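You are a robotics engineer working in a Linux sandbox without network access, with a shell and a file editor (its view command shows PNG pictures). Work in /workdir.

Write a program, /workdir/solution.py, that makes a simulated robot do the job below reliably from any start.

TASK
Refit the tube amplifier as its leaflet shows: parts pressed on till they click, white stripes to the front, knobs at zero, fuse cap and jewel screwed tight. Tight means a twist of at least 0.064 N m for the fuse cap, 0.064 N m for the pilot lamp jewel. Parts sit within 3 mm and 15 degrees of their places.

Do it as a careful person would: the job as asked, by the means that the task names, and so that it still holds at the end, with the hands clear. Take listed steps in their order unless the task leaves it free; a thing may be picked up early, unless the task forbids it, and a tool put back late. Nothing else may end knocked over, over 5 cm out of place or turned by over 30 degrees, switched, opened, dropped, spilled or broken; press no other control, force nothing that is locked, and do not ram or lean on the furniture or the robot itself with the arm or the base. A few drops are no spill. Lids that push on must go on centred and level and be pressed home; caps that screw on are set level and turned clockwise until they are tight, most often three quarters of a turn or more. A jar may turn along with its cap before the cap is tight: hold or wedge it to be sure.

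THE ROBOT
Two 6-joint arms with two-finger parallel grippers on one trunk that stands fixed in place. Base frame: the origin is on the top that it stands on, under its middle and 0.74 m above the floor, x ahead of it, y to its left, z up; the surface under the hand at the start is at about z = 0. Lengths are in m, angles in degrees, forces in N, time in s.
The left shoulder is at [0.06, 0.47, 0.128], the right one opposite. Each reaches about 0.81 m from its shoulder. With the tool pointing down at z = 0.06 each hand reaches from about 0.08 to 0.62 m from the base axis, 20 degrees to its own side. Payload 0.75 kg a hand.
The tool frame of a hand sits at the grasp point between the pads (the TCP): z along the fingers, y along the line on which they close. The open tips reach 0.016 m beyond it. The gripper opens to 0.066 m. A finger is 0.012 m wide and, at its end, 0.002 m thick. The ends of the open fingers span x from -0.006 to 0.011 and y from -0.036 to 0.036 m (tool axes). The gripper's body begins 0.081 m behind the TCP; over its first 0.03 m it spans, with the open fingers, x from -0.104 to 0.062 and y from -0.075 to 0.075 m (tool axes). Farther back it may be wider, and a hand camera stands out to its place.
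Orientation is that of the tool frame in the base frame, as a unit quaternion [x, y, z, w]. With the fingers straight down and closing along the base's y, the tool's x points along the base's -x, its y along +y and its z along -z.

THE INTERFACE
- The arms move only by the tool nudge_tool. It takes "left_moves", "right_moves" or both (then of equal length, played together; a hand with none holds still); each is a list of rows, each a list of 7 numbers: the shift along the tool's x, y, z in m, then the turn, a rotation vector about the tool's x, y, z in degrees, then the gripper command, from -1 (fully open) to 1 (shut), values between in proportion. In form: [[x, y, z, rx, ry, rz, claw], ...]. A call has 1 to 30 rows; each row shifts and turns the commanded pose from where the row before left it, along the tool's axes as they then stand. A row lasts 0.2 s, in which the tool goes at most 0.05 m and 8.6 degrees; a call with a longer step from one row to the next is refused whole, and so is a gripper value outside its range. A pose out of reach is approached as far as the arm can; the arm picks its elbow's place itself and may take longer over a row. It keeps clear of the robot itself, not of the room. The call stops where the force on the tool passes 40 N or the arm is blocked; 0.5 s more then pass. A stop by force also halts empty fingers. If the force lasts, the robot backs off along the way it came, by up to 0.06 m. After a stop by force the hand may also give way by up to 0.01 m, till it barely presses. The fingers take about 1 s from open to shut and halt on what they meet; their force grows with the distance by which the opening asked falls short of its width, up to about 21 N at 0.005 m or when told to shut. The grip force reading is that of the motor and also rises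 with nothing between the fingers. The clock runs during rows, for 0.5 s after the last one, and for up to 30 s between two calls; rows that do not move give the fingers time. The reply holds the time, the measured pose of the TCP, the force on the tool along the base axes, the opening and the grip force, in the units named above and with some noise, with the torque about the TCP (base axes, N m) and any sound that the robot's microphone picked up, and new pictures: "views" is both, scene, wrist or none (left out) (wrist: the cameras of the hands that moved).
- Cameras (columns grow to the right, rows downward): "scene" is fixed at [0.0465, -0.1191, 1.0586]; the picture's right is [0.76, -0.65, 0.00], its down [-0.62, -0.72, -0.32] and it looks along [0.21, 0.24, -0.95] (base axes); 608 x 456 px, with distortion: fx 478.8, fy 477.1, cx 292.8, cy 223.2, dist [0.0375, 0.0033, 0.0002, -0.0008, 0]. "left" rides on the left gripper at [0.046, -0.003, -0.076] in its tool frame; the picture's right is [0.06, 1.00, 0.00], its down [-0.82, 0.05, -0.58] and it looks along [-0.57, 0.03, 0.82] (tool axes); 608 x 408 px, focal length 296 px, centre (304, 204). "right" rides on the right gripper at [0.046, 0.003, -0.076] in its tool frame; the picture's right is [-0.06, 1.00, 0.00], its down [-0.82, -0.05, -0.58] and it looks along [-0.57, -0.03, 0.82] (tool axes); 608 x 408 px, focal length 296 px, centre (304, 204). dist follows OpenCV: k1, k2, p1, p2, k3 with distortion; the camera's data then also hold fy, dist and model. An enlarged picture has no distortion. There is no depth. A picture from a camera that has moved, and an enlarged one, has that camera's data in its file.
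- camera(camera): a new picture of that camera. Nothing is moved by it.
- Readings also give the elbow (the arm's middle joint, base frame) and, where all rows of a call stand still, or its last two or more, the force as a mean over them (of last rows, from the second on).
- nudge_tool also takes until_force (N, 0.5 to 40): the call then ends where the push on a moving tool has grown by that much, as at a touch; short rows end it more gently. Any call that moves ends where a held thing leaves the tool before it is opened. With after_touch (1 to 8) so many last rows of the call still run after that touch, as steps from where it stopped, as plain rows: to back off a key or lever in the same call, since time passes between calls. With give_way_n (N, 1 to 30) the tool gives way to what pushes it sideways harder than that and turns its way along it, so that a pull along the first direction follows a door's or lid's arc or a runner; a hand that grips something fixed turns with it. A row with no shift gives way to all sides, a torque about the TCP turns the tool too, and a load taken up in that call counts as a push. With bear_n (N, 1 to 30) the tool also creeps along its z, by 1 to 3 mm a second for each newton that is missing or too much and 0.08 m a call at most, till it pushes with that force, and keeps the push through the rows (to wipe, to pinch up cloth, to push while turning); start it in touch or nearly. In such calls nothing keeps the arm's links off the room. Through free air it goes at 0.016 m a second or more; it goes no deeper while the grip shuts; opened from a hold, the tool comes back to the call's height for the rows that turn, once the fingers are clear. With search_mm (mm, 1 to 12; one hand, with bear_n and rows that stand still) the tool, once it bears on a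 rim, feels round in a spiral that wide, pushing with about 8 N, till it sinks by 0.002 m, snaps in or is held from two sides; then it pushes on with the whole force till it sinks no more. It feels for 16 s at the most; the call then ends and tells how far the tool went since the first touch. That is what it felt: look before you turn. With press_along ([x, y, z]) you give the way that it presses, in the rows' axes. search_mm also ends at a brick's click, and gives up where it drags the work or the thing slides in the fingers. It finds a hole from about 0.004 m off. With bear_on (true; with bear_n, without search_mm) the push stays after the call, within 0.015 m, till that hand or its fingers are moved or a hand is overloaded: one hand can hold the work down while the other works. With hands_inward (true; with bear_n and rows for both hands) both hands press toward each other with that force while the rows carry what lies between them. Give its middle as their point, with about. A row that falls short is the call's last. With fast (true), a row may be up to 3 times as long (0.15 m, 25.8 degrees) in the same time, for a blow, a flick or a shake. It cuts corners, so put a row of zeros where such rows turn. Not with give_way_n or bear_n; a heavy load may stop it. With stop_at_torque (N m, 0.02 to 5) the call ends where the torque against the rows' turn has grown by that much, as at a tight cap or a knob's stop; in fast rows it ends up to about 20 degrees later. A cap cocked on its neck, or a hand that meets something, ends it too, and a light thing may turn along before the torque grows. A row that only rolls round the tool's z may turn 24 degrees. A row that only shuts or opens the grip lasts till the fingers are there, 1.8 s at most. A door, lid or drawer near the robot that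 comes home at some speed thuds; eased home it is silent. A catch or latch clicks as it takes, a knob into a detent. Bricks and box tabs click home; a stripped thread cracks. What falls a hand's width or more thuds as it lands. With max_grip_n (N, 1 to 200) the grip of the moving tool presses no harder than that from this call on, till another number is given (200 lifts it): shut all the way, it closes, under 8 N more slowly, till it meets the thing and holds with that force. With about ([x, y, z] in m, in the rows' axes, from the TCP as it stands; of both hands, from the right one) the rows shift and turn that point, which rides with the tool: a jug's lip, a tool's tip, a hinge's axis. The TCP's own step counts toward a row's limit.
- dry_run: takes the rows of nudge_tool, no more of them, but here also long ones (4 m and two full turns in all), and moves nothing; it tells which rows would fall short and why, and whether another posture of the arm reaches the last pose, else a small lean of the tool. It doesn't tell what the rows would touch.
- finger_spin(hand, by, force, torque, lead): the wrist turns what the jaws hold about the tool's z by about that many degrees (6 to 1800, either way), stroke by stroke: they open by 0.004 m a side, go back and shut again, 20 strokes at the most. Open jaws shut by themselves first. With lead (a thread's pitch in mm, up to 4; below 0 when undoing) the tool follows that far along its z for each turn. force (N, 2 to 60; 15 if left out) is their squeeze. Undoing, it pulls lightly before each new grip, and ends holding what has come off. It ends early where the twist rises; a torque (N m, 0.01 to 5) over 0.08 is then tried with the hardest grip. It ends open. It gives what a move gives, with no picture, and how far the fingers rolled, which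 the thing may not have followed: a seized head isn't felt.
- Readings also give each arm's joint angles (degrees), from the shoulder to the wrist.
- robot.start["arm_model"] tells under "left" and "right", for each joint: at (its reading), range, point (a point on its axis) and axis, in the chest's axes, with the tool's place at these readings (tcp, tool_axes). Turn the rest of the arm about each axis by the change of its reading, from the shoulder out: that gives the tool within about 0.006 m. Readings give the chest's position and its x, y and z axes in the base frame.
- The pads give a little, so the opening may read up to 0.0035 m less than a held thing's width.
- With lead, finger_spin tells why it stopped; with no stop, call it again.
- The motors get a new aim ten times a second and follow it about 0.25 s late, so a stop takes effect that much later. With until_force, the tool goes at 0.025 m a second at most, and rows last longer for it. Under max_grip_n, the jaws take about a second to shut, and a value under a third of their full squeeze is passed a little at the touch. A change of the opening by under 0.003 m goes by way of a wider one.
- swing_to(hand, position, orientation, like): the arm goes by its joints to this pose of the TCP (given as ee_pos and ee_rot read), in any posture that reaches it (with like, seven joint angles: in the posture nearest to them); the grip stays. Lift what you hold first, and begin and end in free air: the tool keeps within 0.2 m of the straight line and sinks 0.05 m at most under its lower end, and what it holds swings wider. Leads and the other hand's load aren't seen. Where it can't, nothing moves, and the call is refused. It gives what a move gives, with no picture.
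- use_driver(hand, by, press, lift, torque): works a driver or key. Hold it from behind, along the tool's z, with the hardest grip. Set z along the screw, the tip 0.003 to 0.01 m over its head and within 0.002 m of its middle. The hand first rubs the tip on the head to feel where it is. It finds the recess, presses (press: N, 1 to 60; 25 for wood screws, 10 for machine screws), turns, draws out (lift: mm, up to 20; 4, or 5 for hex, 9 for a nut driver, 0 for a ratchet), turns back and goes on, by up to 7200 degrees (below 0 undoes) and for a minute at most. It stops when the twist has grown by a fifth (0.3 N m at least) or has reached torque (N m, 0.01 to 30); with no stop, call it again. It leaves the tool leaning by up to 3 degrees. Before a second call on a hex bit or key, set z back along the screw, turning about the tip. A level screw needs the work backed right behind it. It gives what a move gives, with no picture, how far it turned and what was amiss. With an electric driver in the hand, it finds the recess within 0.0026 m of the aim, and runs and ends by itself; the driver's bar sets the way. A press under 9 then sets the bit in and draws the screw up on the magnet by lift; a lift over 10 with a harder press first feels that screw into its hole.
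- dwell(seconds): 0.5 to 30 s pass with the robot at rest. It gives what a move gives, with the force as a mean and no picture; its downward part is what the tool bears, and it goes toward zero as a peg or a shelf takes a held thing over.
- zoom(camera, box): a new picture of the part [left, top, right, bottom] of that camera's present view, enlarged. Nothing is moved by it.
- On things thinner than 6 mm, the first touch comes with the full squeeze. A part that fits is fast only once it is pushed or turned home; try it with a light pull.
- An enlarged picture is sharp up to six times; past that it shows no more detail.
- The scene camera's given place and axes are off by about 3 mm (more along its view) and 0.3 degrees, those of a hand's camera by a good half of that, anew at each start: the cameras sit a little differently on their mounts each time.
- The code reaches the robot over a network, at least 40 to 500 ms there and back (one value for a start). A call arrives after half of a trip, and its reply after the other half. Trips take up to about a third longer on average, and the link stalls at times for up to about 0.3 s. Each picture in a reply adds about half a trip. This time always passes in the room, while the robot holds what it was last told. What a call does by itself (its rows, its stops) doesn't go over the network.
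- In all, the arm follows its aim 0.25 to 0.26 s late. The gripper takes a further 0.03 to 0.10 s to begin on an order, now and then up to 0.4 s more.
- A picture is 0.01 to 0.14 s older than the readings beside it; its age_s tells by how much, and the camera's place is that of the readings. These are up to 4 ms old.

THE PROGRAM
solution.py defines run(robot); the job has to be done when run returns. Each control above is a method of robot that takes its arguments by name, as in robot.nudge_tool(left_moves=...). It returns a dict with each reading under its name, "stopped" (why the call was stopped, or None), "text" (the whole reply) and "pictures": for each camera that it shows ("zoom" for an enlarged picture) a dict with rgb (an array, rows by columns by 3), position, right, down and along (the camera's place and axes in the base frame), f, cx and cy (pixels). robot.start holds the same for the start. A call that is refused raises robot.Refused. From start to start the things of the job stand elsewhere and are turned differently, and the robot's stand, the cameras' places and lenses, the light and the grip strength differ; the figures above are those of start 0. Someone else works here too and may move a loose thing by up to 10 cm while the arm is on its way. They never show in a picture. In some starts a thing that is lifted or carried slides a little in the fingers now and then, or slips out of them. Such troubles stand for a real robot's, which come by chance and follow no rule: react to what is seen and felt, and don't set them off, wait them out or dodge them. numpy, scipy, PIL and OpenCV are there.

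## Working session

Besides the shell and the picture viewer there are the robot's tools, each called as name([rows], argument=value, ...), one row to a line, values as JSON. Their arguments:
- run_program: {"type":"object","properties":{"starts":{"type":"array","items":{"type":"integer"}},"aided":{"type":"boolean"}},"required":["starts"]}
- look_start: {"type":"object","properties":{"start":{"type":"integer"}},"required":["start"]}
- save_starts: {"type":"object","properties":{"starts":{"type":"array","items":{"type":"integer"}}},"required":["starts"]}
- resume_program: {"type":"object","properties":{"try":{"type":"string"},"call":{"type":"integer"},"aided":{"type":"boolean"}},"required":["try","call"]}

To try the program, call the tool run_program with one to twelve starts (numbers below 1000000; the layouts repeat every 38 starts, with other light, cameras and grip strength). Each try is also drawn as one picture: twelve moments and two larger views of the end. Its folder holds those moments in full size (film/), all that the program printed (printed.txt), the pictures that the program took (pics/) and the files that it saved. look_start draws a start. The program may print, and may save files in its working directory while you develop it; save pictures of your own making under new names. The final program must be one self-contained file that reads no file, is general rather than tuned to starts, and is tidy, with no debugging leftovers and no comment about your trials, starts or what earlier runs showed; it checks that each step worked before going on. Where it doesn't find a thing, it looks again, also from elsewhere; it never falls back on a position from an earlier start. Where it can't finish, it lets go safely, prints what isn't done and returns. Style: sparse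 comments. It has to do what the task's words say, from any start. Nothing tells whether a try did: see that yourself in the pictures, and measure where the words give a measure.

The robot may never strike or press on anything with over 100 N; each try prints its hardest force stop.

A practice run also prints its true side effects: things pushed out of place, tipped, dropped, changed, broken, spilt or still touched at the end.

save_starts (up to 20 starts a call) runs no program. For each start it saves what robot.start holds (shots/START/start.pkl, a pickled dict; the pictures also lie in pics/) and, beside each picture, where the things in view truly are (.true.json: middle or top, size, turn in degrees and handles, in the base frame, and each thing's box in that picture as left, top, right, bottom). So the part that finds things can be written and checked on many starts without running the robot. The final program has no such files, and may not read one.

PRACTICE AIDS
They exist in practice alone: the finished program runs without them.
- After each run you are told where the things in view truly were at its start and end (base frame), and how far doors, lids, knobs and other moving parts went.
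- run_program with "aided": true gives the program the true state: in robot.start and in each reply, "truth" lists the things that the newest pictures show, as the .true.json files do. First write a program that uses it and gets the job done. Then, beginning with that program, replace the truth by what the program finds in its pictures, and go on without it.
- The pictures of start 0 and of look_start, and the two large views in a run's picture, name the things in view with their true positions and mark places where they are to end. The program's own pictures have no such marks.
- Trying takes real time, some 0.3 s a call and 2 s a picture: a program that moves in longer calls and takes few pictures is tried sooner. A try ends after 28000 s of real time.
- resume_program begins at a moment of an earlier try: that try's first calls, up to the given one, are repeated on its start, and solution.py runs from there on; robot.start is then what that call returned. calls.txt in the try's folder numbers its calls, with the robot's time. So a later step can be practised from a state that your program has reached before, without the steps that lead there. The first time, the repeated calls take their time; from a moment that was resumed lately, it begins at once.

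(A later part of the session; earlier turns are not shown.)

run_program(starts=[224,225,226,227])

```text
start 224: the program ran to its end; ended at 1100 s after 626 calls; force stops 0; side effects: none; picture: runs/034_start224/film.png
truly, at the start (base frame, m): cartridge fuse middle [0.313, 0.176, 0.02], turned 88.0 degrees; power tube middle [0.479, 0.276, 0.057], turned -72.0 degrees; power tube middle [0.421, 0.172, 0.057], turned -127.0 degrees; rectifier tube middle [0.475, 0.17, 0.052], turned -42.0 degrees; filter capacitor middle [0.479, 0.012, 0.038], turned -157.0 degrees; filter capacitor middle [0.375, 0.367, 0.038], turned -154.0 degrees; preamp tube middle [0.423, 0.225, 0.042], turned -92.0 degrees; tube shield middle [0.52, -0.181, 0.032], turned -153.0 degrees; preamp tube middle [0.371, 0.28, 0.042], turned -52.0 degrees; tube shield middle [0.171, -0.179, 0.032], turned -169.0 degrees; preamp tube middle [0.367, 0.174, 0.042], turned -12.0 degrees; tube shield middle [0.492, -0.052, 0.032], turned 179.0 degrees; amplifier knob middle [0.241, -0.247, 0.01], turned -145.0 degrees; amplifier knob middle [0.184, -0.242, 0.01], turned -105.0 degrees; amplifier knob middle [0.312, -0.246, 0.01], turned -38.0 degrees; amplifier knob middle [0.206, -0.313, 0.01], turned -177.0 degrees
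truly, at the end (base frame, m): cartridge fuse middle [0.313, 0.176, 0.02], turned 88.0 degrees; power tube middle [0.479, 0.276, 0.057], turned -72.0 degrees; power tube middle [0.421, 0.172, 0.057], turned -127.0 degrees; rectifier tube middle [0.475, 0.17, 0.052], turned -42.0 degrees; filter capacitor middle [0.329, -0.151, 0.095], turned -90.0 degrees; filter capacitor middle [-0.02, 0.199, 0.018], turned 149.0 degrees; preamp tube middle [0.423, 0.225, 0.042], turned -92.0 degrees; tube shield middle [0.52, -0.181, 0.032], turned -153.0 degrees; preamp tube middle [0.371, 0.28, 0.042], turned -52.0 degrees; tube shield middle [0.171, -0.179, 0.032], turned -169.0 degrees; preamp tube middle [0.367, 0.174, 0.042], turned -12.0 degrees; tube shield middle [0.492, -0.052, 0.032], turned 179.0 degrees; amplifier knob middle [0.241, -0.247, 0.01], turned -145.0 degrees; amplifier knob middle [0.184, -0.242, 0.01], turned -105.0 degrees; amplifier knob middle [0.312, -0.246, 0.01], turned -38.0 degrees; amplifier knob middle [0.206, -0.313, 0.01], turned -177.0 degrees
not done: capacitor 2: the capacitor was missed

start 225: the program ran to its end; ended at 958 s after 501 calls; force stops 0; side effects: none; picture: runs/034_start225/film.png
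truly, at the start (base frame, m): cartridge fuse middle [0.313, 0.21, 0.02], turned 90.0 degrees; power tube middle [0.476, 0.315, 0.057], turned -70.0 degrees; power tube middle [0.421, 0.209, 0.057], turned -125.0 degrees; rectifier tube middle [0.475, 0.209, 0.052], turned -40.0 degrees; filter capacitor middle [0.366, 0.424, 0.038], turned 45.0 degrees; filter capacitor middle [0.213, 0.414, 0.038], turned 18.0 degrees; preamp tube middle [0.422, 0.262, 0.042], turned -90.0 degrees; tube shield middle [0.471, 0.076, 0.032], turned 165.0 degrees; preamp tube middle [0.368, 0.315, 0.042], turned -50.0 degrees; tube shield middle [0.478, -0.026, 0.032], turned -72.0 degrees; preamp tube middle [0.367, 0.209, 0.042], turned -10.0 degrees; tube shield middle [0.465, -0.222, 0.032], turned 104.0 degrees; amplifier knob middle [0.184, -0.156, 0.01], turned 29.0 degrees; amplifier knob middle [0.167, -0.221, 0.01], turned -38.0 degrees; amplifier knob middle [0.273, -0.182, 0.01], turned 25.0 degrees; amplifier knob middle [0.248, -0.276, 0.01], turned -117.0 degrees
truly, at the end (base frame, m): cartridge fuse middle [0.313, 0.21, 0.02], turned 90.0 degrees; power tube middle [0.476, 0.315, 0.057], turned -70.0 degrees; power tube middle [0.421, 0.209, 0.057], turned -125.0 degrees; rectifier tube middle [0.475, 0.209, 0.052], turned -40.0 degrees; filter capacitor middle [0.366, 0.424, 0.038], turned 45.0 degrees; filter capacitor middle [0.213, 0.414, 0.038], turned 18.0 degrees; preamp tube middle [0.422, 0.262, 0.042], turned -90.0 degrees; tube shield middle [0.471, 0.076, 0.032], turned 165.0 degrees; tube shield middle [0.478, -0.026, 0.032], turned -72.0 degrees; preamp tube middle [0.367, 0.209, 0.042], turned -10.0 degrees; tube shield middle [0.331, 0.017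, 0.089], turned -101.0 degrees; amplifier knob middle [0.275, 0.14, 0.068], turned -89.0 degrees; amplifier knob middle [0.252, -0.223, 0.01], turned -52.0 degrees; amplifier knob middle [0.273, -0.182, 0.01], turned 25.0 degrees; amplifier knob middle [0.248, -0.276, 0.01], turned -117.0 degrees; amplifier knob middle [0.481, -0.115, 0.01], turned -58.0 degrees

start 226: the program ran to its end; ended at 410 s after 238 calls; force stops 0; side effects: none; picture: runs/034_start226/film.png
truly, at the start (base frame, m): power tube middle [0.457, 0.333, 0.057], turned -70.0 degrees; power tube middle [0.403, 0.227, 0.057], turned -125.0 degrees; rectifier tube middle [0.457, 0.227, 0.052], turned -40.0 degrees; filter capacitor middle [0.566, 0.267, 0.038], turned 34.0 degrees; preamp tube middle [0.403, 0.28, 0.042], turned -90.0 degrees; tube shield middle [0.507, -0.068, 0.032], turned -65.0 degrees; preamp tube middle [0.349, 0.333, 0.042], turned -50.0 degrees; tube shield middle [0.507, 0.069, 0.032], turned 100.0 degrees; preamp tube middle [0.349, 0.227, 0.042], turned -10.0 degrees; tube shield middle [0.225, -0.258, 0.032], turned -29.0 degrees; amplifier knob middle [0.178, -0.091, 0.01], turned -109.0 degrees; amplifier knob middle [0.195, -0.155, 0.01], turned -87.0 degrees; amplifier knob middle [0.287, -0.201, 0.01], turned -20.0 degrees; amplifier knob middle [0.335, -0.192, 0.01], turned -125.0 degrees; amplifier knob middle [0.388, -0.2, 0.01], turned -85.0 degrees; pilot bulb middle [0.205, 0.167, 0.014], turned -1.0 degrees
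truly, at the end (base frame, m): power tube middle [0.457, 0.333, 0.057], turned -70.0 degrees; power tube middle [0.403, 0.227, 0.057], turned -125.0 degrees; rectifier tube middle [0.457, 0.227, 0.052], turned -40.0 degrees; filter capacitor middle [0.566, 0.267, 0.038], turned 34.0 degrees; filter capacitor middle [0.494, 0.432, 0.038], turned 118.0 degrees; preamp tube middle [0.403, 0.28, 0.042], turned -90.0 degrees; tube shield middle [0.507, -0.068, 0.032], turned -65.0 degrees; preamp tube middle [0.331, 0.072, 0.086], turned -80.0 degrees; tube shield middle [0.331, 0.072, 0.089], turned 27.0 degrees; preamp tube middle [0.349, 0.227, 0.042], turned -10.0 degrees; tube shield middle [0.225, -0.258, 0.032], turned -29.0 degrees; amplifier knob middle [0.178, -0.091, 0.01], turned -109.0 degrees; amplifier knob middle [0.195, -0.155, 0.01], turned -87.0 degrees; amplifier knob middle [0.287, -0.201, 0.01], turned -20.0 degrees; amplifier knob middle [0.335, -0.192, 0.01], turned -125.0 degrees; amplifier knob middle [0.388, -0.2, 0.01], turned -85.0 degrees

start 227: the program ran to its end; ended at 350 s after 198 calls; force stops 0; side effects: none; picture: runs/034_start227/film.png
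truly, at the start (base frame, m): cartridge fuse middle [0.295, 0.227, 0.02], turned 90.0 degrees; power tube middle [0.457, 0.333, 0.057], turned -70.0 degrees; power tube middle [0.403, 0.227, 0.057], turned -125.0 degrees; rectifier tube middle [0.457, 0.227, 0.052], turned -40.0 degrees; filter capacitor middle [0.352, 0.409, 0.038], turned -12.0 degrees; filter capacitor middle [0.208, 0.328, 0.038], turned 167.0 degrees; preamp tube middle [0.403, 0.28, 0.042], turned -90.0 degrees; tube shield middle [0.5, -0.152, 0.032], turned -75.0 degrees; preamp tube middle [0.349, 0.333, 0.042], turned -50.0 degrees; tube shield middle [0.503, -0.008, 0.032], turned 130.0 degrees; preamp tube middle [0.349, 0.227, 0.042], turned -10.0 degrees; tube shield middle [0.507, -0.219, 0.032], turned 24.0 degrees; amplifier knob middle [0.209, -0.102, 0.01], turned -136.0 degrees; amplifier knob middle [0.275, -0.216, 0.01], turned 177.0 degrees; amplifier knob middle [0.343, -0.164, 0.01], turned 91.0 degrees; amplifier knob middle [0.304, -0.274, 0.01], turned -132.0 degrees
truly, at the end (base frame, m): cartridge fuse middle [0.295, 0.227, 0.02], turned 90.0 degrees; power tube middle [0.457, 0.333, 0.057], turned -70.0 degrees; power tube middle [0.403, 0.227, 0.057], turned -125.0 degrees; rectifier tube middle [0.457, 0.227, 0.052], turned -40.0 degrees; filter capacitor middle [0.352, 0.409, 0.038], turned -12.0 degrees; filter capacitor middle [0.208, 0.328, 0.038], turned 167.0 degrees; preamp tube middle [0.403, 0.28, 0.042], turned -90.0 degrees; tube shield middle [0.5, -0.152, 0.032], turned -75.0 degrees; preamp tube middle [0.349, 0.333, 0.042], turned -50.0 degrees; tube shield middle [0.503, -0.008, 0.032], turned 130.0 degrees; preamp tube middle [0.349, 0.227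, 0.042], turned -10.0 degrees; tube shield middle [0.507, -0.219, 0.032], turned 24.0 degrees; amplifier knob middle [0.275, 0.017, 0.068], turned -90.0 degrees; amplifier knob middle [0.275, 0.058, 0.068], turned -89.0 degrees; amplifier knob middle [0.343, -0.164, 0.01], turned 91.0 degrees; amplifier knob middle [0.304, -0.274, 0.01], turned -132.0 degrees
```

```bash
cd /workdir; python tools/sum.py -a -w420 runs/034_start224 | head -60; wc -l src/*.py
```

```text
# 034_start224 t 1100 plain 0 | -capacitor 2: the capacitor was missed 
    ?bul.58>.75 SURVEY[][] <NOTE strand capacitor 0> ex.61 s3.4 ?cap.73>.49 ?bul.42>.65 SURVEY[][capacitor]
   capacitor0 r c9.5 p-24: ex.74 0.8 2.8 P5:-0.9!
   capacitor1 r c17.2 p-32 stage lying: <right hand out of reach, approached as f> <tr0/14> <right hand out of reach, approached as f> <tr0/15> <right hand out of reach, approached as f> <tr0/15> <right hand out of reach, approached as f> ex.57 <right hand out of reach, approached as f> <tr0/58> <right hand out of reach, approached as f> <tr0/58> <right hand out of reach, approached as f> <tr0/59> <right hand out of rea
   capacitor1 r c17.2 p-32 stage lying: <right hand out of reach, approached as f> <tr0/20> <right hand out of reach, approached as f> <tr0/21> <right hand out of reach, approached as f> <tr0/21> <right hand out of reach, approached as f> ex.55 <right hand out of reach, approached as f> <tr0/49> <right hand out of reach, approached as f> <tr0/49> <right hand out of reach, approached as f> <tr0/49> <right hand out of rea
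   capacitor1 r c19.7 p-32 stage lying: <right hand out of reach, approached as f> <tr0/19> <right hand out of reach, approached as f> <tr0/20> <right hand out of reach, approached as f> <tr0/20> <right hand out of reach, approached as f> ex.55 <right hand out of reach, approached as f> <tr0/37> <right hand out of reach, approached as f> <tr0/37> <right hand out of reach, approached as f> <tr0/37> <right hand out of rea
   capacitor1 r c21.0 p-32 stage lying: <right hand out of reach, approached as f> <tr0/19> <right hand out of reach, approached as f> <tr0/20> <right hand out of reach, approached as f> <tr0/20> <right hand out of reach, approached as f> ex.55 <right hand out of reach, approached as f> <tr0/37> <right hand out of reach, approached as f> <tr0/37> <right hand out of reach, approached as f> <tr0/37> <right hand out of rea
   134 src/a_geom.py
   239 src/b_print.py
    95 src/b_shape.py
   119 src/b_sight.py
   170 src/b_spot.py
   259 src/c_arm.py
   131 src/d_cell.py
   280 src/e_bench.py
   149 src/f_plan.py
   524 src/g_job.py
    62 src/z_dev.py
  2162 total
```

```bash
cd /workdir; cat src/g_job.py
```

```text
# ---------------------------------------------------------------- the job

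# Parts that go over another one: that part, and the height at which they meet their own socket.
COVERS = dict(shield=('preamp', .0167), jewel=('bulb', .010), cap=('fuse', .019))
SILENT = ('fuse', 'jewel', 'cap')
TRIES = 4
START_TURN, LEAST_TURN, MOST_TURN = rad([50, 650, 1800])
AROUND = np.stack(np.mgrid[-16:17, -16:17], -1) * .00025


class Job:
    def __init__(self, robot):
        self.cell, self.bench = Cell(robot), Bench()
        self.arm, self.load, self.socket = None, None, None
        self.unheard, self.upset = 0, False

    def survey(self):
        self.park()
        views = self.cell.survey()
        self.bench.chassis = self.cell.chassis
        dev_views(self, views)  #dev
        self.bench.take_stock(views, self.cell.closeup)
        dev_survey(self)  #dev

    def park(self, successor=None):
        if self.arm not in (None, successor):
            self.travel(self.arm.tool(PARKED))
        self.arm = successor

    def travel(self, T):
        """Go up, across at the lowest clear height, and down to this pose."""
        arm, here, relief = self.arm, self.arm.tool(), self.bench.relief()
        points, routes = hand_points(round(arm.width, 3)), []
        if self.load is not None:
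            points = np.r_[points, apply(self.load.grip, self.load.hull())]
        for z in np.arange(min(here[2, 3], T[2, 3]), .38, .02):
            up, down = (arm.column(P, max(z, P[2, 3])) for P in (here, T))
            if up is None or down is None:
                continue
            for fold in (0, .25, .5):
                via = (up[-1] + down[-1]) / 2 + fold * np.array([0, -1, 1, 0, 0, 0])
                n = int(np.abs((up[-1] - down[-1]) * [3, 3, 2, 1, 1, .6]).max() / .2 + 5 * fold) + 2
                across = np.r_[np.linspace(up[-1], via, n), np.linspace(via, down[-1], n)]
                risk = max(relief.danger(apply(arm.tool(q), points) - .012 * UP) for q in across)
                routes.append((risk + z + .1 * fold, up[1:] + up[-1:] * 2 + [via, down[-1]], down[::-1]))
                if risk == 0:
                    break
            if min(route[0] for route in routes) < z + .02:
                break
        if not routes:
            raise Trouble('out of reach')
        _, over, down = min(routes, key=lambda route: route[0])
        cost = _  #dev
        for path in (over, down[:1], down[:1]):
            arm.follow(path, rest=2)
            miss = norm((arm.tool() - arm.tool(down[0]))[:3, 3])
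            log('travel cost %.2f miss %.0f' % (cost, miss * 1000)) if cost > .5 or miss > .012 else 0  #dev
            if miss < .006:
                break
        if norm(down[0] - down[-1]) > .001:
            arm.follow(down[1:], .025, 2)

    def closeup(self, part, P):
        return self.arm.zoom(apply(P, part.hull(.005)), .3)

    @staticmethod
    def over(part, H):
        """The pose at H in a part's frame, raised till the fingers are clear of it."""
        T = part.pose @ H
        return moved(T, UP * (apply(part.pose, part.hull())[:, 2].max() + .018 - apply(T, finger(0, 1))[:, 2].min()))

    def examine(self, part, H, opening):
        """Look at a part from just over it, with the hand at H in its frame, and correct its pose."""
        kind, shape, lowest = part.kind, part.shape, 0
        if part.hole:
            shape, lowest = RACKED.get(kind, shape), RACK[2] - part.pose[2, 3] - .001
        if part.lying:
            H = pose(part.pose[:3, :3].T @ swing(part.pose[:3, :3] @ H[:3, 2], -UP) @ part.pose[:3, :3] @ H[:3, :3], UP * part.shape.height / 2)
        for _ in range(3):
            self.travel(self.over(part, H))
            self.arm.open(opening)
            view = self.closeup(part, part.pose)
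            P, score = fit([view], shape.plain, part.pose, part.freedom(.005, .005 if part.on_deck else .0012), lowest)
            if kind in ('knob', 'capacitor') and not part.lying:
                P = marked([view], kind, P, .15)
                if shape.lines:
                    P, score = fit([view], shape, P, [*SLIDE * .0012, about(UP, UP, .03)])
            log('examine', kind, gap(P, part.pose)[2:] * MM[2:], 'score %.2f' % score)  #dev
            keep('ex_' + kind, view, P=P, P0=part.pose, kind=kind)  #dev
            if score < .33:
                break
            shift, part.pose = norm((P - part.pose)[:2, 3]), P
            if shift < .007:
                return
        self.bench.mistaken.append(part)
        raise Trouble(f'the {kind} is not where it was seen')

    def take(self, move):
        """Pick up the part of this move; tells whether the move still holds."""
        self.park(move.arm)
        arm, part, before = move.arm, move.part, move.part.pose
        arm.open(min(move.opening, arm.width))
        self.examine(part, move.hold, move.opening)
        change = gap(part.pose, before)
        if norm(change[3:5]) > .008 or norm(change[:3]) > rad(12):
            return False
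        if part.lying:
            self.travel(self.over(part, move.hold))
        arm.reach(moved(self.over(part, move.hold), -UP * .008), np.zeros(3), .0022, .008)
        self.grasp(part, move.hold, move.opening)
        if part.hole:
            self.bench.emptied.append(part.hole)
        arm.lift(.02 if part.hole or part.on_deck else .008)
        part.hole = None
        return True

    def grasp(self, part, H, opening):
        arm, spec = self.arm, part.spec
        arm.open(opening)
        arm.reach(grasping(spec, part.pose, H), np.zeros(3), .001, .008)
        arm.grip(0, max_grip_n=200)
        log('grip', part.kind, 'w %.1f' % (arm.width * 1000), gap(arm.tool(), part.pose @ H) * MM)  #dev
        if not max(spec.width - .007, .003) < arm.width < spec.width + .002:
            arm.open(opening)
            raise Trouble(f'the {part.kind} was missed')
        G = inv(arm.tool()) @ part.pose
        part.grip, part.width, part.place = moved(G, [0, -apply(G, UP * spec.hold)[1], 0]), arm.width, None
        self.load = part

    def holding(self):
        return self.load is not None and self.arm.width > .6 * self.load.width

    def held_view(self):
        view = self.closeup(self.load, self.arm.tool() @ self.load.grip)
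        view.T, view.open[:] = self.arm.eye(), 1
        return view

    def refit(self, views):
        """Correct the held part's pose in the hand; it may have slid."""
        part, G = self.load, self.load.grip
        if not self.holding():
            raise Trouble(f'the {part.kind} has slipped out')
        fits = [part.fit_held(views, part.shape, G, .0012, .03)]
        for lean in (0,) if part.kind in SILENT else (0, .15, -.15):
            Q = shifted(G, about([0, 1, 0], G[:3, 2] * part.spec.hold, lean))
            Q = part.fit_held(views, part.shape.plain, Q, .005, .07 if lean else .12)[0]
            if part.kind == 'knob':
                Q = marked(views, part.kind, Q, .15)
            fits.append(part.fit_held(views, part.shape, Q, .0012, .03))
        G, score = max(fits, key=lambda f: f[1] + .05 * (f is fits[0]))
        if part.kind == 'capacitor' and self.socket is not None:
            G = marked(views, part.kind, G, .4)
        log('refit', gap(G, part.grip) * MM, 'wide %.2f score %.2f' % (max(f[1] for f in fits[1:]), score))  #dev
        for v in views[-1:]: keep('held_' + part.kind, v, P=G, P0=part.grip, kind=part.kind)  #dev
        if score > .28:
            part.grip = G

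    def foot(self):
        return apply(self.arm.tool(), self.load.grip[:3, 3])

    def release(self, P, place=None, room=.009):
        """Let go of the held part, which is at this pose, and lift the fingers clear of it."""
        arm, part = self.arm, self.load
        arm.relax(3)
        log('rest', gap(arm.tool() @ part.grip, self.socket) * MM) if place is not None else 0  #dev
        arm.open(part.spec.width + room)
        part.pose, part.place, part.grip, self.load, self.socket = P, place, None, None, None
        arm.lift(self.over(part, inv(P) @ arm.tool())[2, 3] + .003 - arm.tool()[2, 3], .012, 1)

    def set_down(self, P):
        """Put the held part on the bench."""
        arm, part = self.arm, self.load
        self.travel(moved(P @ inv(part.grip), UP * .03))
        self.refit([self.held_view()])
        self.hover(P, .005, .001)
        if arm.lower(part.grip[:3, 3], P[2, 3] - .0035) > .009:
            raise Blocked('something is in the way')
        log('set down short %.1f' % ((self.foot()[2] - P[2, 3] + .0035) * 1000))  #dev
        self.release(pose(P[:3, :3], [*self.foot()[:2], P[2, 3]]), room=.012)

    def set_aside(self):
        """Put the held part on whichever clear spot suits the hand, standing if it can."""
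        relief, H, goals = self.bench.relief(), inv(self.load.grip), []
        for spot in spare_spots(self.bench):
            goals += [spot @ pose(rz(spin)) for spin in SPINS] + [p.pose for p in postures(self.load.kind, spot[:3, 3])[1:]]
        self.set_down(min(goals, key=lambda P: pose_cost(self.arm, relief, P @ H, .05, .05) - 50 * P[2, 2] + 3 * np.random.random()))

    def seen(self, seat):
        """How far a seated pose, as this hand now sees it, lies from where it is reckoned: in a list of one or none."""
        offset = self.cell.offset(self.arm)
        log('pnp', None if offset is None else (apply(offset, seat[:3, 3]) - seat[:3, 3]) * 1000)  #dev
        return [] if offset is None else [gap(offset @ seat, seat)]

    def present(self, seat):
        """Hold the part just over its socket; gives its seated pose as this hand sees it."""
        arm, part = self.arm, self.load
        views, offsets = [], []
        for above in part.spec.rim - part.spec.seat + np.array([.04, .014]):
            T = moved(seat @ inv(part.grip), UP * above)
            if views:
                arm.rise(T, .012, 2)
            else:
                self.travel(T)
            offsets += self.seen(seat)
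            views.append(self.held_view())
            self.socket = seat
            self.refit(views)
        self.socket = shifted(seat, np.mean(offsets, 0)) if offsets else seat
        return self.socket

    def hover(self, S, above, within):
        """Bring the held part in line with a pose, so far over it."""
        part = self.load
        self.arm.reach(moved(S @ inv(part.grip), UP * above), part.grip[:3, 3], within)
        log('hover', gap(self.arm.tool() @ part.grip, moved(S, UP * above)) * MM)  #dev

    def plunges(self, S, rim, depth, count=14):
        """Try the likeliest spots round the socket in turn; yields how far the foot has sunk under the rim."""
        arm, part, lip = self.arm, self.load, rim - self.load.spec.seat
        square = (AROUND ** 2).sum(-1)
        odds = np.exp(-square / .0008 ** 2) + .06 * np.exp(-square / .0024 ** 2)
        for n in range(count):
            spot = AROUND.reshape(-1, 2)[cv2.GaussianBlur(odds, (0, 0), 3).argmax()]
            spin = (0, 1, -1)[n % 3] * rad(7) * (n > 5 and part.kind in ('power', 'rectifier'))
            self.hover(moved(S @ pose(rz(spin)), [*spot, 0]), lip + .0028, .001 if part.kind in COVERS else .0004)
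            aimed = self.foot() - S[:3, 3]
            arm.lower(part.grip[:3, 3], S[2, 3] + lip - depth)
            reached = self.foot() - S[:3, 3]
            log('plunge %d aim' % n, spot * 1000, 'at', reached[:2] * 1000, 'depth %.1f' % ((lip - reached[2]) * 1000))  #dev
            yield lip - reached[2]
            for tried, sure in ((aimed, .5), (reached, .8)):
                odds *= 1 - sure * np.exp(-(norm(AROUND - tried[:2], axis=-1) / .0011) ** 4)
            arm.relax()
            arm.lift(S[2, 3] + lip + .009 - self.foot()[2], .004, 2)
            self.refit([self.held_view()])
        raise Trouble(f'the {part.kind} does not go in')

    def loosened(self):
        """How many of the fitted parts have not clicked home, or have popped out again."""
        sounds = sum((arm.sounds for arm in self.cell.arms), [])
        fitted = sum(p.place is not None and p.kind not in SILENT for p in self.bench.parts)
        return fitted - sounds.count('snap') + sounds.count('pop') - self.unheard

    def press(self, tip, height, since, most=15):
        """Press down to this height, harder and harder, till there is a click after the first so many sounds."""
        arm = self.arm
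        for force in range(0, most + 1, 5):
            if arm.clicked(since):
                return True
            arm.lower(tip, np.inf if force else height - .001, force)
            above = apply(arm.tool(), tip)[2] - height
            log('press %d' % force, '%.1f' % (above * 1000), arm.sounds[since:])  #dev
            if above > .006 and force >= 10:
                break
        if not arm.clicked(since):
            arm.relax(3)
        return arm.clicked(since)

    def tap(self, part, S, R, since):
        """Press a part home with the fingertips; gives how far it stays above its seat if there is no click."""
        arm, top = self.arm, apply(S, UP * part.shape.height)
        tip = np.array([.0025 + .006 * np.clip(-20 * R[2, 0], -1, 1), 0, .016])
        arm.open(.018 if part.kind == 'shield' else .002)
        arm.reach(pose(R, top + .02 * UP - R @ tip), tip, .001)
        short = arm.lower(tip, top[2] + .007)
        log('tap short %.1f' % (short * 1000))  #dev
        clicked = short < .004 and self.press(tip, top[2], since)
        rest, part.unpressed = max(apply(arm.tool(), tip)[2] - top[2], 0), False
        arm.relax()
        arm.lift(.014)
        return None if clicked else rest

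    def mend(self):
        """Press home again what has been knocked loose, trying first what was nearest to the hand."""
        bench, tried = self.bench, []
        while self.loosened() > 0 and len(tried) < 7:
            knock = max((arm.knock for arm in self.cell.arms), key=lambda knock: knock.time)
            points = apply(knock.tool, np.r_[hand_points(.03), UP * np.arange(0, .07, .01)[:, None]])
            fitted = [p for p in bench.parts if p.place is not None and p.kind not in SILENT and not (p.kind == 'bulb' and bench.cover(p))]
            if not fitted:
                break
            part = min(fitted, key=lambda p: p.distance(points) + .03 * tried.count(p) + .01 * bool(bench.cover(p)) - .1 * p.unpressed)
            log('NOTE mend', part.kind, part.place, '%.1f' % (part.distance(points) * 1000))  #dev
            tried.append(bench.cover(part) or part)
            if bench.cover(part):
                self.pull_off(bench.cover(part))
            else:
                self.press_again(part)
        if self.loosened() > 0:
            print('not done: a part that came loose has not clicked home again')
            self.unheard += self.loosened()

    def press_again(self, part):
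        move = access(self.bench, self.cell.arms, part, part.spec._replace(hold=part.shape.height, depth=.016), .018, .03)
        T = part.pose @ move.hold
        self.park(move.arm)
        self.travel(moved(T, UP * .03))
        self.tap(part, shifted(part.pose, sum(self.seen(part.pose), np.zeros(6))), T[:3, :3], len(move.arm.sounds))

    def pull_off(self, part):
        if self.take(access(self.bench, self.cell.arms, part, part.spec, part.spec.width + .009, part.spec.rim + .012)):
            self.socket = part.pose
            self.clear_hand()

    def plug(self, seat, k):
        arm, S, part = self.arm, self.present(seat), self.load
        since, most = len(arm.sounds), 15 if part.kind == 'knob' else 25
        for depth in self.plunges(S, part.spec.rim, .0055):
            if (depth > .0022 or arm.clicked(since)) and self.press(part.grip[:3, 3], S[2, 3], since, most):
                self.release(seat, k)
                return self.check_pointer(part) if part.kind == 'knob' else None

    def check_pointer(self, part):
        view = self.closeup(part, part.pose)
        P, score = fit([view], part.shape.plain, part.pose, part.freedom(.001, .002))
        P = marked([view], 'knob', P, .15)
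        if score > .33 and abs(gap(P, part.pose)[2]) > rad(11):
            log('NOTE pointer off by %.0f' % deg(gap(P, part.pose)[2]))  #dev
            part.pose, part.place = P, None

    def drop_in(self, seat, k):
        """Start the fuse in its bore and let it slide home."""
        arm, S, part = self.arm, self.present(seat), self.load
        for depth in self.plunges(S, part.spec.rim, .005, 24):
            if depth > .002 and arm.lower(part.grip[:3, 3], self.foot()[2] - .006) < .004:
                short = arm.lower(part.grip[:3, 3], S[2, 3] + .005)
                log('fuse short %.1f' % (short * 1000))  #dev
                if short < .005:
                    return self.release(seat, k)

    def slide_over(self, seat):
        """Lower the held part over the one in its socket, to just short of its own."""
        spec, neck = self.load.spec, COVERS[self.load.kind][1]
        S = self.present(seat)
        for height in np.linspace(spec.rim, neck, round((spec.rim - neck) / .011), False):
            self.hover(S, height + .003 - spec.seat, .0007 if height == spec.rim else .0018)
        return S, neck

    def all_fast(self):
        if self.loosened() > 0:
            raise Trouble('a part has come loose')

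    def sleeve(self, seat, k):
        """Let the shield slide onto its skirt, then press it home."""
        arm, part = self.arm, self.load
        S, neck = self.slide_over(seat)
        for _ in range(5):
            self.hover(S, neck + .003 - part.spec.seat, .0015)
            arm.relax(3)
            self.all_fast()
            H, since, part.unpressed = inv(part.grip), len(arm.sounds), True
            self.release(seat, k)
            rest = self.tap(part, S, arm.tool()[:3, :3], since)
            if rest is None:
                return
            part.pose, part.place = moved(S, UP * rest), None
            self.grasp(part, H, part.spec.width + .009)
            self.socket = S
            arm.lift(neck + .008 - part.spec.seat - rest, .004, 2)
            self.refit([self.held_view()])
        raise Trouble('the shield does not go on')

    def roll_range(self, T):
        """Middle and half width of the rolls from this pose at which the open hand stays clear of the tall parts."""
        angles = rad(np.arange(-60, 61, 1.5))
        others = [p for p in self.bench.parts if p.place is not None and p.shape.height > .05]
        room = np.array([min([.012] + [p.distance(apply(P, hand_points(.03))) for p in others]) * (self.arm.joints(P) is not None)
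                         for P in (T @ pose(rz(a)) for a in angles)])
        runs, _ = label(room > room.max() - .0035)
        run = angles[runs == np.bincount(runs, (runs > 0) * (1.2 - np.abs(angles))).argmax()]
        half = np.clip(np.ptp(run) / 2, rad(6), rad(25))
        spare = max(np.ptp(run) / 2 - half, 0)
        return run.mean() - np.clip(run.mean(), -spare / 2, spare / 2), half

    def lean_back(self, middle):
        """Lean the open hand away from the capacitors till there is room for long strokes; gives its pose and half a stroke."""
        axis = np.array([.002, 0, self.load.spec.depth])
        for lean in rad([0, 6, 9, 12]):
            R = turn(-lean * self.bench.chassis[:3, 1]) @ middle[:3, :3]
            T = pose(R, apply(middle, axis) - R @ axis)
            roll, half = self.roll_range(T)
            if half > rad(21):
                break
        log('lean %.0f roll %.0f half %.0f' % (deg(lean), deg(roll), deg(half)))  #dev
        self.arm.open(self.load.spec.width + .007)
        self.arm.reach(T @ pose(rz(roll)), axis, .001)
        return T @ pose(rz(roll)), half

    def wind(self, middle, half, most):
        """Turn a cap stroke by stroke about this pose of the hand, till it is tight; gives how far it went."""
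        arm, spec, way = self.arm, self.load.spec, np.sign(most)
        axis, turned, stroke, firm = np.array([.002, 0, spec.depth]), 0, half, way < 0
        while turned < abs(most):
            if turned or firm or arm.claw < 1:
                T = moved(middle, -UP * np.clip(turned * .0002 * way, 0, .004)) @ pose(rz(-way * half))
                arm.grip(spec.width + .007, rotvec(arm.tool()[:3, :3].T @ T[:3, :3])[2])
                if norm((apply(arm.tool(), axis) - apply(T, axis)) * [1.3, 1.3, 1]) > .002:
                    arm.align(T, axis, .001)
                stroke = 2 * half
            before = arm.q[5]
            if way > 0 and (firm or turned > rad(1250)):
                whole = arm.grip(0, min(stroke, rad(43)), 1.5, max_grip_n=200, stop_at_torque=.1)
                log('tighten %.1f' % deg(abs(arm.q[5] - before)), whole, 'after %.0f' % deg(turned), arm.reply[arm.side + '_torque'][2])  #dev
                if not whole:
                    break
            else:
                whole = arm.grip(0, way * stroke, 12, **(dict(max_grip_n=200) if firm else dict(max_grip_n=10, stop_at_torque=.08)))
            turned, firm = turned + abs(arm.q[5] - before) + 1e-3, not whole
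            log('stroke %.0f' % deg(turned), whole, gap(arm.tool(), middle)[3:] * 1000, 'w %.1f' % (arm.width * 1000), arm.reply[arm.side + '_torque'][2], 't%.0f' % arm.reply['t'])  #dev
            if not whole:
                arm.relax()
        return turned

    def screw(self, seat, k):
        """Start a cap upright on its thread and wind it tight; one that binds early is cocked, and is taken off again."""
        arm, part, spec = self.arm, self.load, self.load.spec
        roll, half = self.roll_range(seat @ inv(part.grip))
        log('roll range %.0f %.0f' % (deg(roll), deg(half)))  #dev
        S, neck = self.slide_over(seat @ pose(rz(-roll)))
        depths, failures = [], 0
        for depth in self.plunges(S, neck, .008):
            depths.append(depth)
            self.all_fast()
            if depth > (.0012 if part.kind == 'jewel' else .0022) or len(depths) > 3 and depth > max(depths) - .0006:
                T = arm.tool()
                middle = pose(swing(T[:3, 2], -UP) @ T[:3, :3], [*S[:2, 3], T[2, 3]]) @ pose(p=[-.002, 0, 0])
                stance, turned = (middle, half), self.wind(middle, half, START_TURN)
                if turned >= START_TURN:
                    stance = self.lean_back(middle)
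                    turned += self.wind(*stance, MOST_TURN - turned)
                if LEAST_TURN < turned < MOST_TURN:
                    return self.release(seat, k)
                log('NOTE not tight after %.0f' % deg(turned))  #dev
                if turned < MOST_TURN:
                    self.wind(*stance, -turned - rad(120))
                part.pose = moved(S, UP * (neck - .003 - spec.seat))
                self.grasp(part, inv(part.pose) @ middle, spec.width + .007)
                failures += 1
                if failures == 3:
                    raise Trouble(f'the {part.kind} does not take its thread')

    def clear_hand(self):
        """After trouble, leave the hand empty and clear; tells whether every part's place is still known."""
        arm, part, socket, known = self.arm, self.load, self.socket, False
        if arm is not None:
            arm.relax()
        above = np.inf if socket is None else self.foot()[2] - DECK - part.spec.rim
        self.socket = None
        if self.holding():
            if above < .01:
                arm.lift(.012 - above, .004)
            self.set_aside()
            known = self.loosened() > 0
        elif above < .012:
            neck = COVERS[part.kind][1] if part.kind in COVERS else part.spec.rim
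            part.pose, part.grip, known = moved(socket, UP * (neck - part.spec.seat) / 2), None, True
        elif part is not None:
            self.bench.parts.remove(part)
        self.load = None
        self.park()
        self.upset = False
        return known

    def fit_part(self, kind, k):
        """Bring a part to its place k; gives the last trouble if that fails."""
        mount = dict(fuse=self.drop_in, shield=self.sleeve, jewel=self.screw, cap=self.screw).get(kind, self.plug)
        troubles = []
        for _ in range(20):
            try:
                if self.upset and not self.clear_hand() and len(troubles) < TRIES:
                    self.survey()
                self.mend()
                if self.bench.filled(kind, k):
                    return None
                if len(troubles) >= TRIES:
                    break
                if not self.bench.loose(kind):
                    raise Trouble(f'no {kind} is seen')
                move = plan(self.bench, self.cell.arms, self.bench.choices(kind, k), k, 2 * max(len(troubles) - 1, 0))
                lying = move.part.lying
                log('=====', kind, k, move.arm.side, 'cost %.1f pitch %.0f' % (move.cost, dev_pitch(move.hold)), move.part.pose[:3, 3], 'stage' if move.place is None else '', 'lying' * lying, 't %.0f' % max(a.reply['t'] for a in self.cell.arms))  #dev
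                if not self.take(move):
                    continue
                if move.place is not None:
                    mount(move.goal, k)
                    dev_check(self, move.part)  #dev
                    continue
                self.set_down(move.goal)
                if lying and not move.part.lying and kind in ('power', 'rectifier'):
                    self.survey()
            except Trouble as trouble:
                log('TROUBLE', trouble)  #dev
                dev_trouble(self)  #dev
                troubles.append(trouble)
                self.upset = True
                if len(troubles) > TRIES + 2:
                    break
        return troubles[-1] if troubles else Trouble('it does not stay as it should')

    def finish(self):
        for _ in range(TRIES):
            with suppress(Trouble):
                return self.clear_hand()
        print('not done: the hand could not be cleared and parked')


def run(robot):
    job = Job(robot)
    job.survey()
    steps = [(kind, k) for kind, spec in KINDS.items() for k in range(len(spec.places))]
    steps = [step for step in steps if dev_wanted(job, *step)]  #dev
    for _ in range(2 * len(steps)):
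        step = first(step for step in steps if not job.bench.filled(*step))
        if step is None:
            break
        kind, k = step
        trouble = f'the {COVERS[kind][0]} is not in' if kind in COVERS and not job.bench.seated(kind, k) else job.fit_part(kind, k)
        if trouble:
            steps.remove(step)
            print(f'not done: {kind} {k + 1}: {trouble}')
    dev_end(job)  #dev
    job.finish()
```

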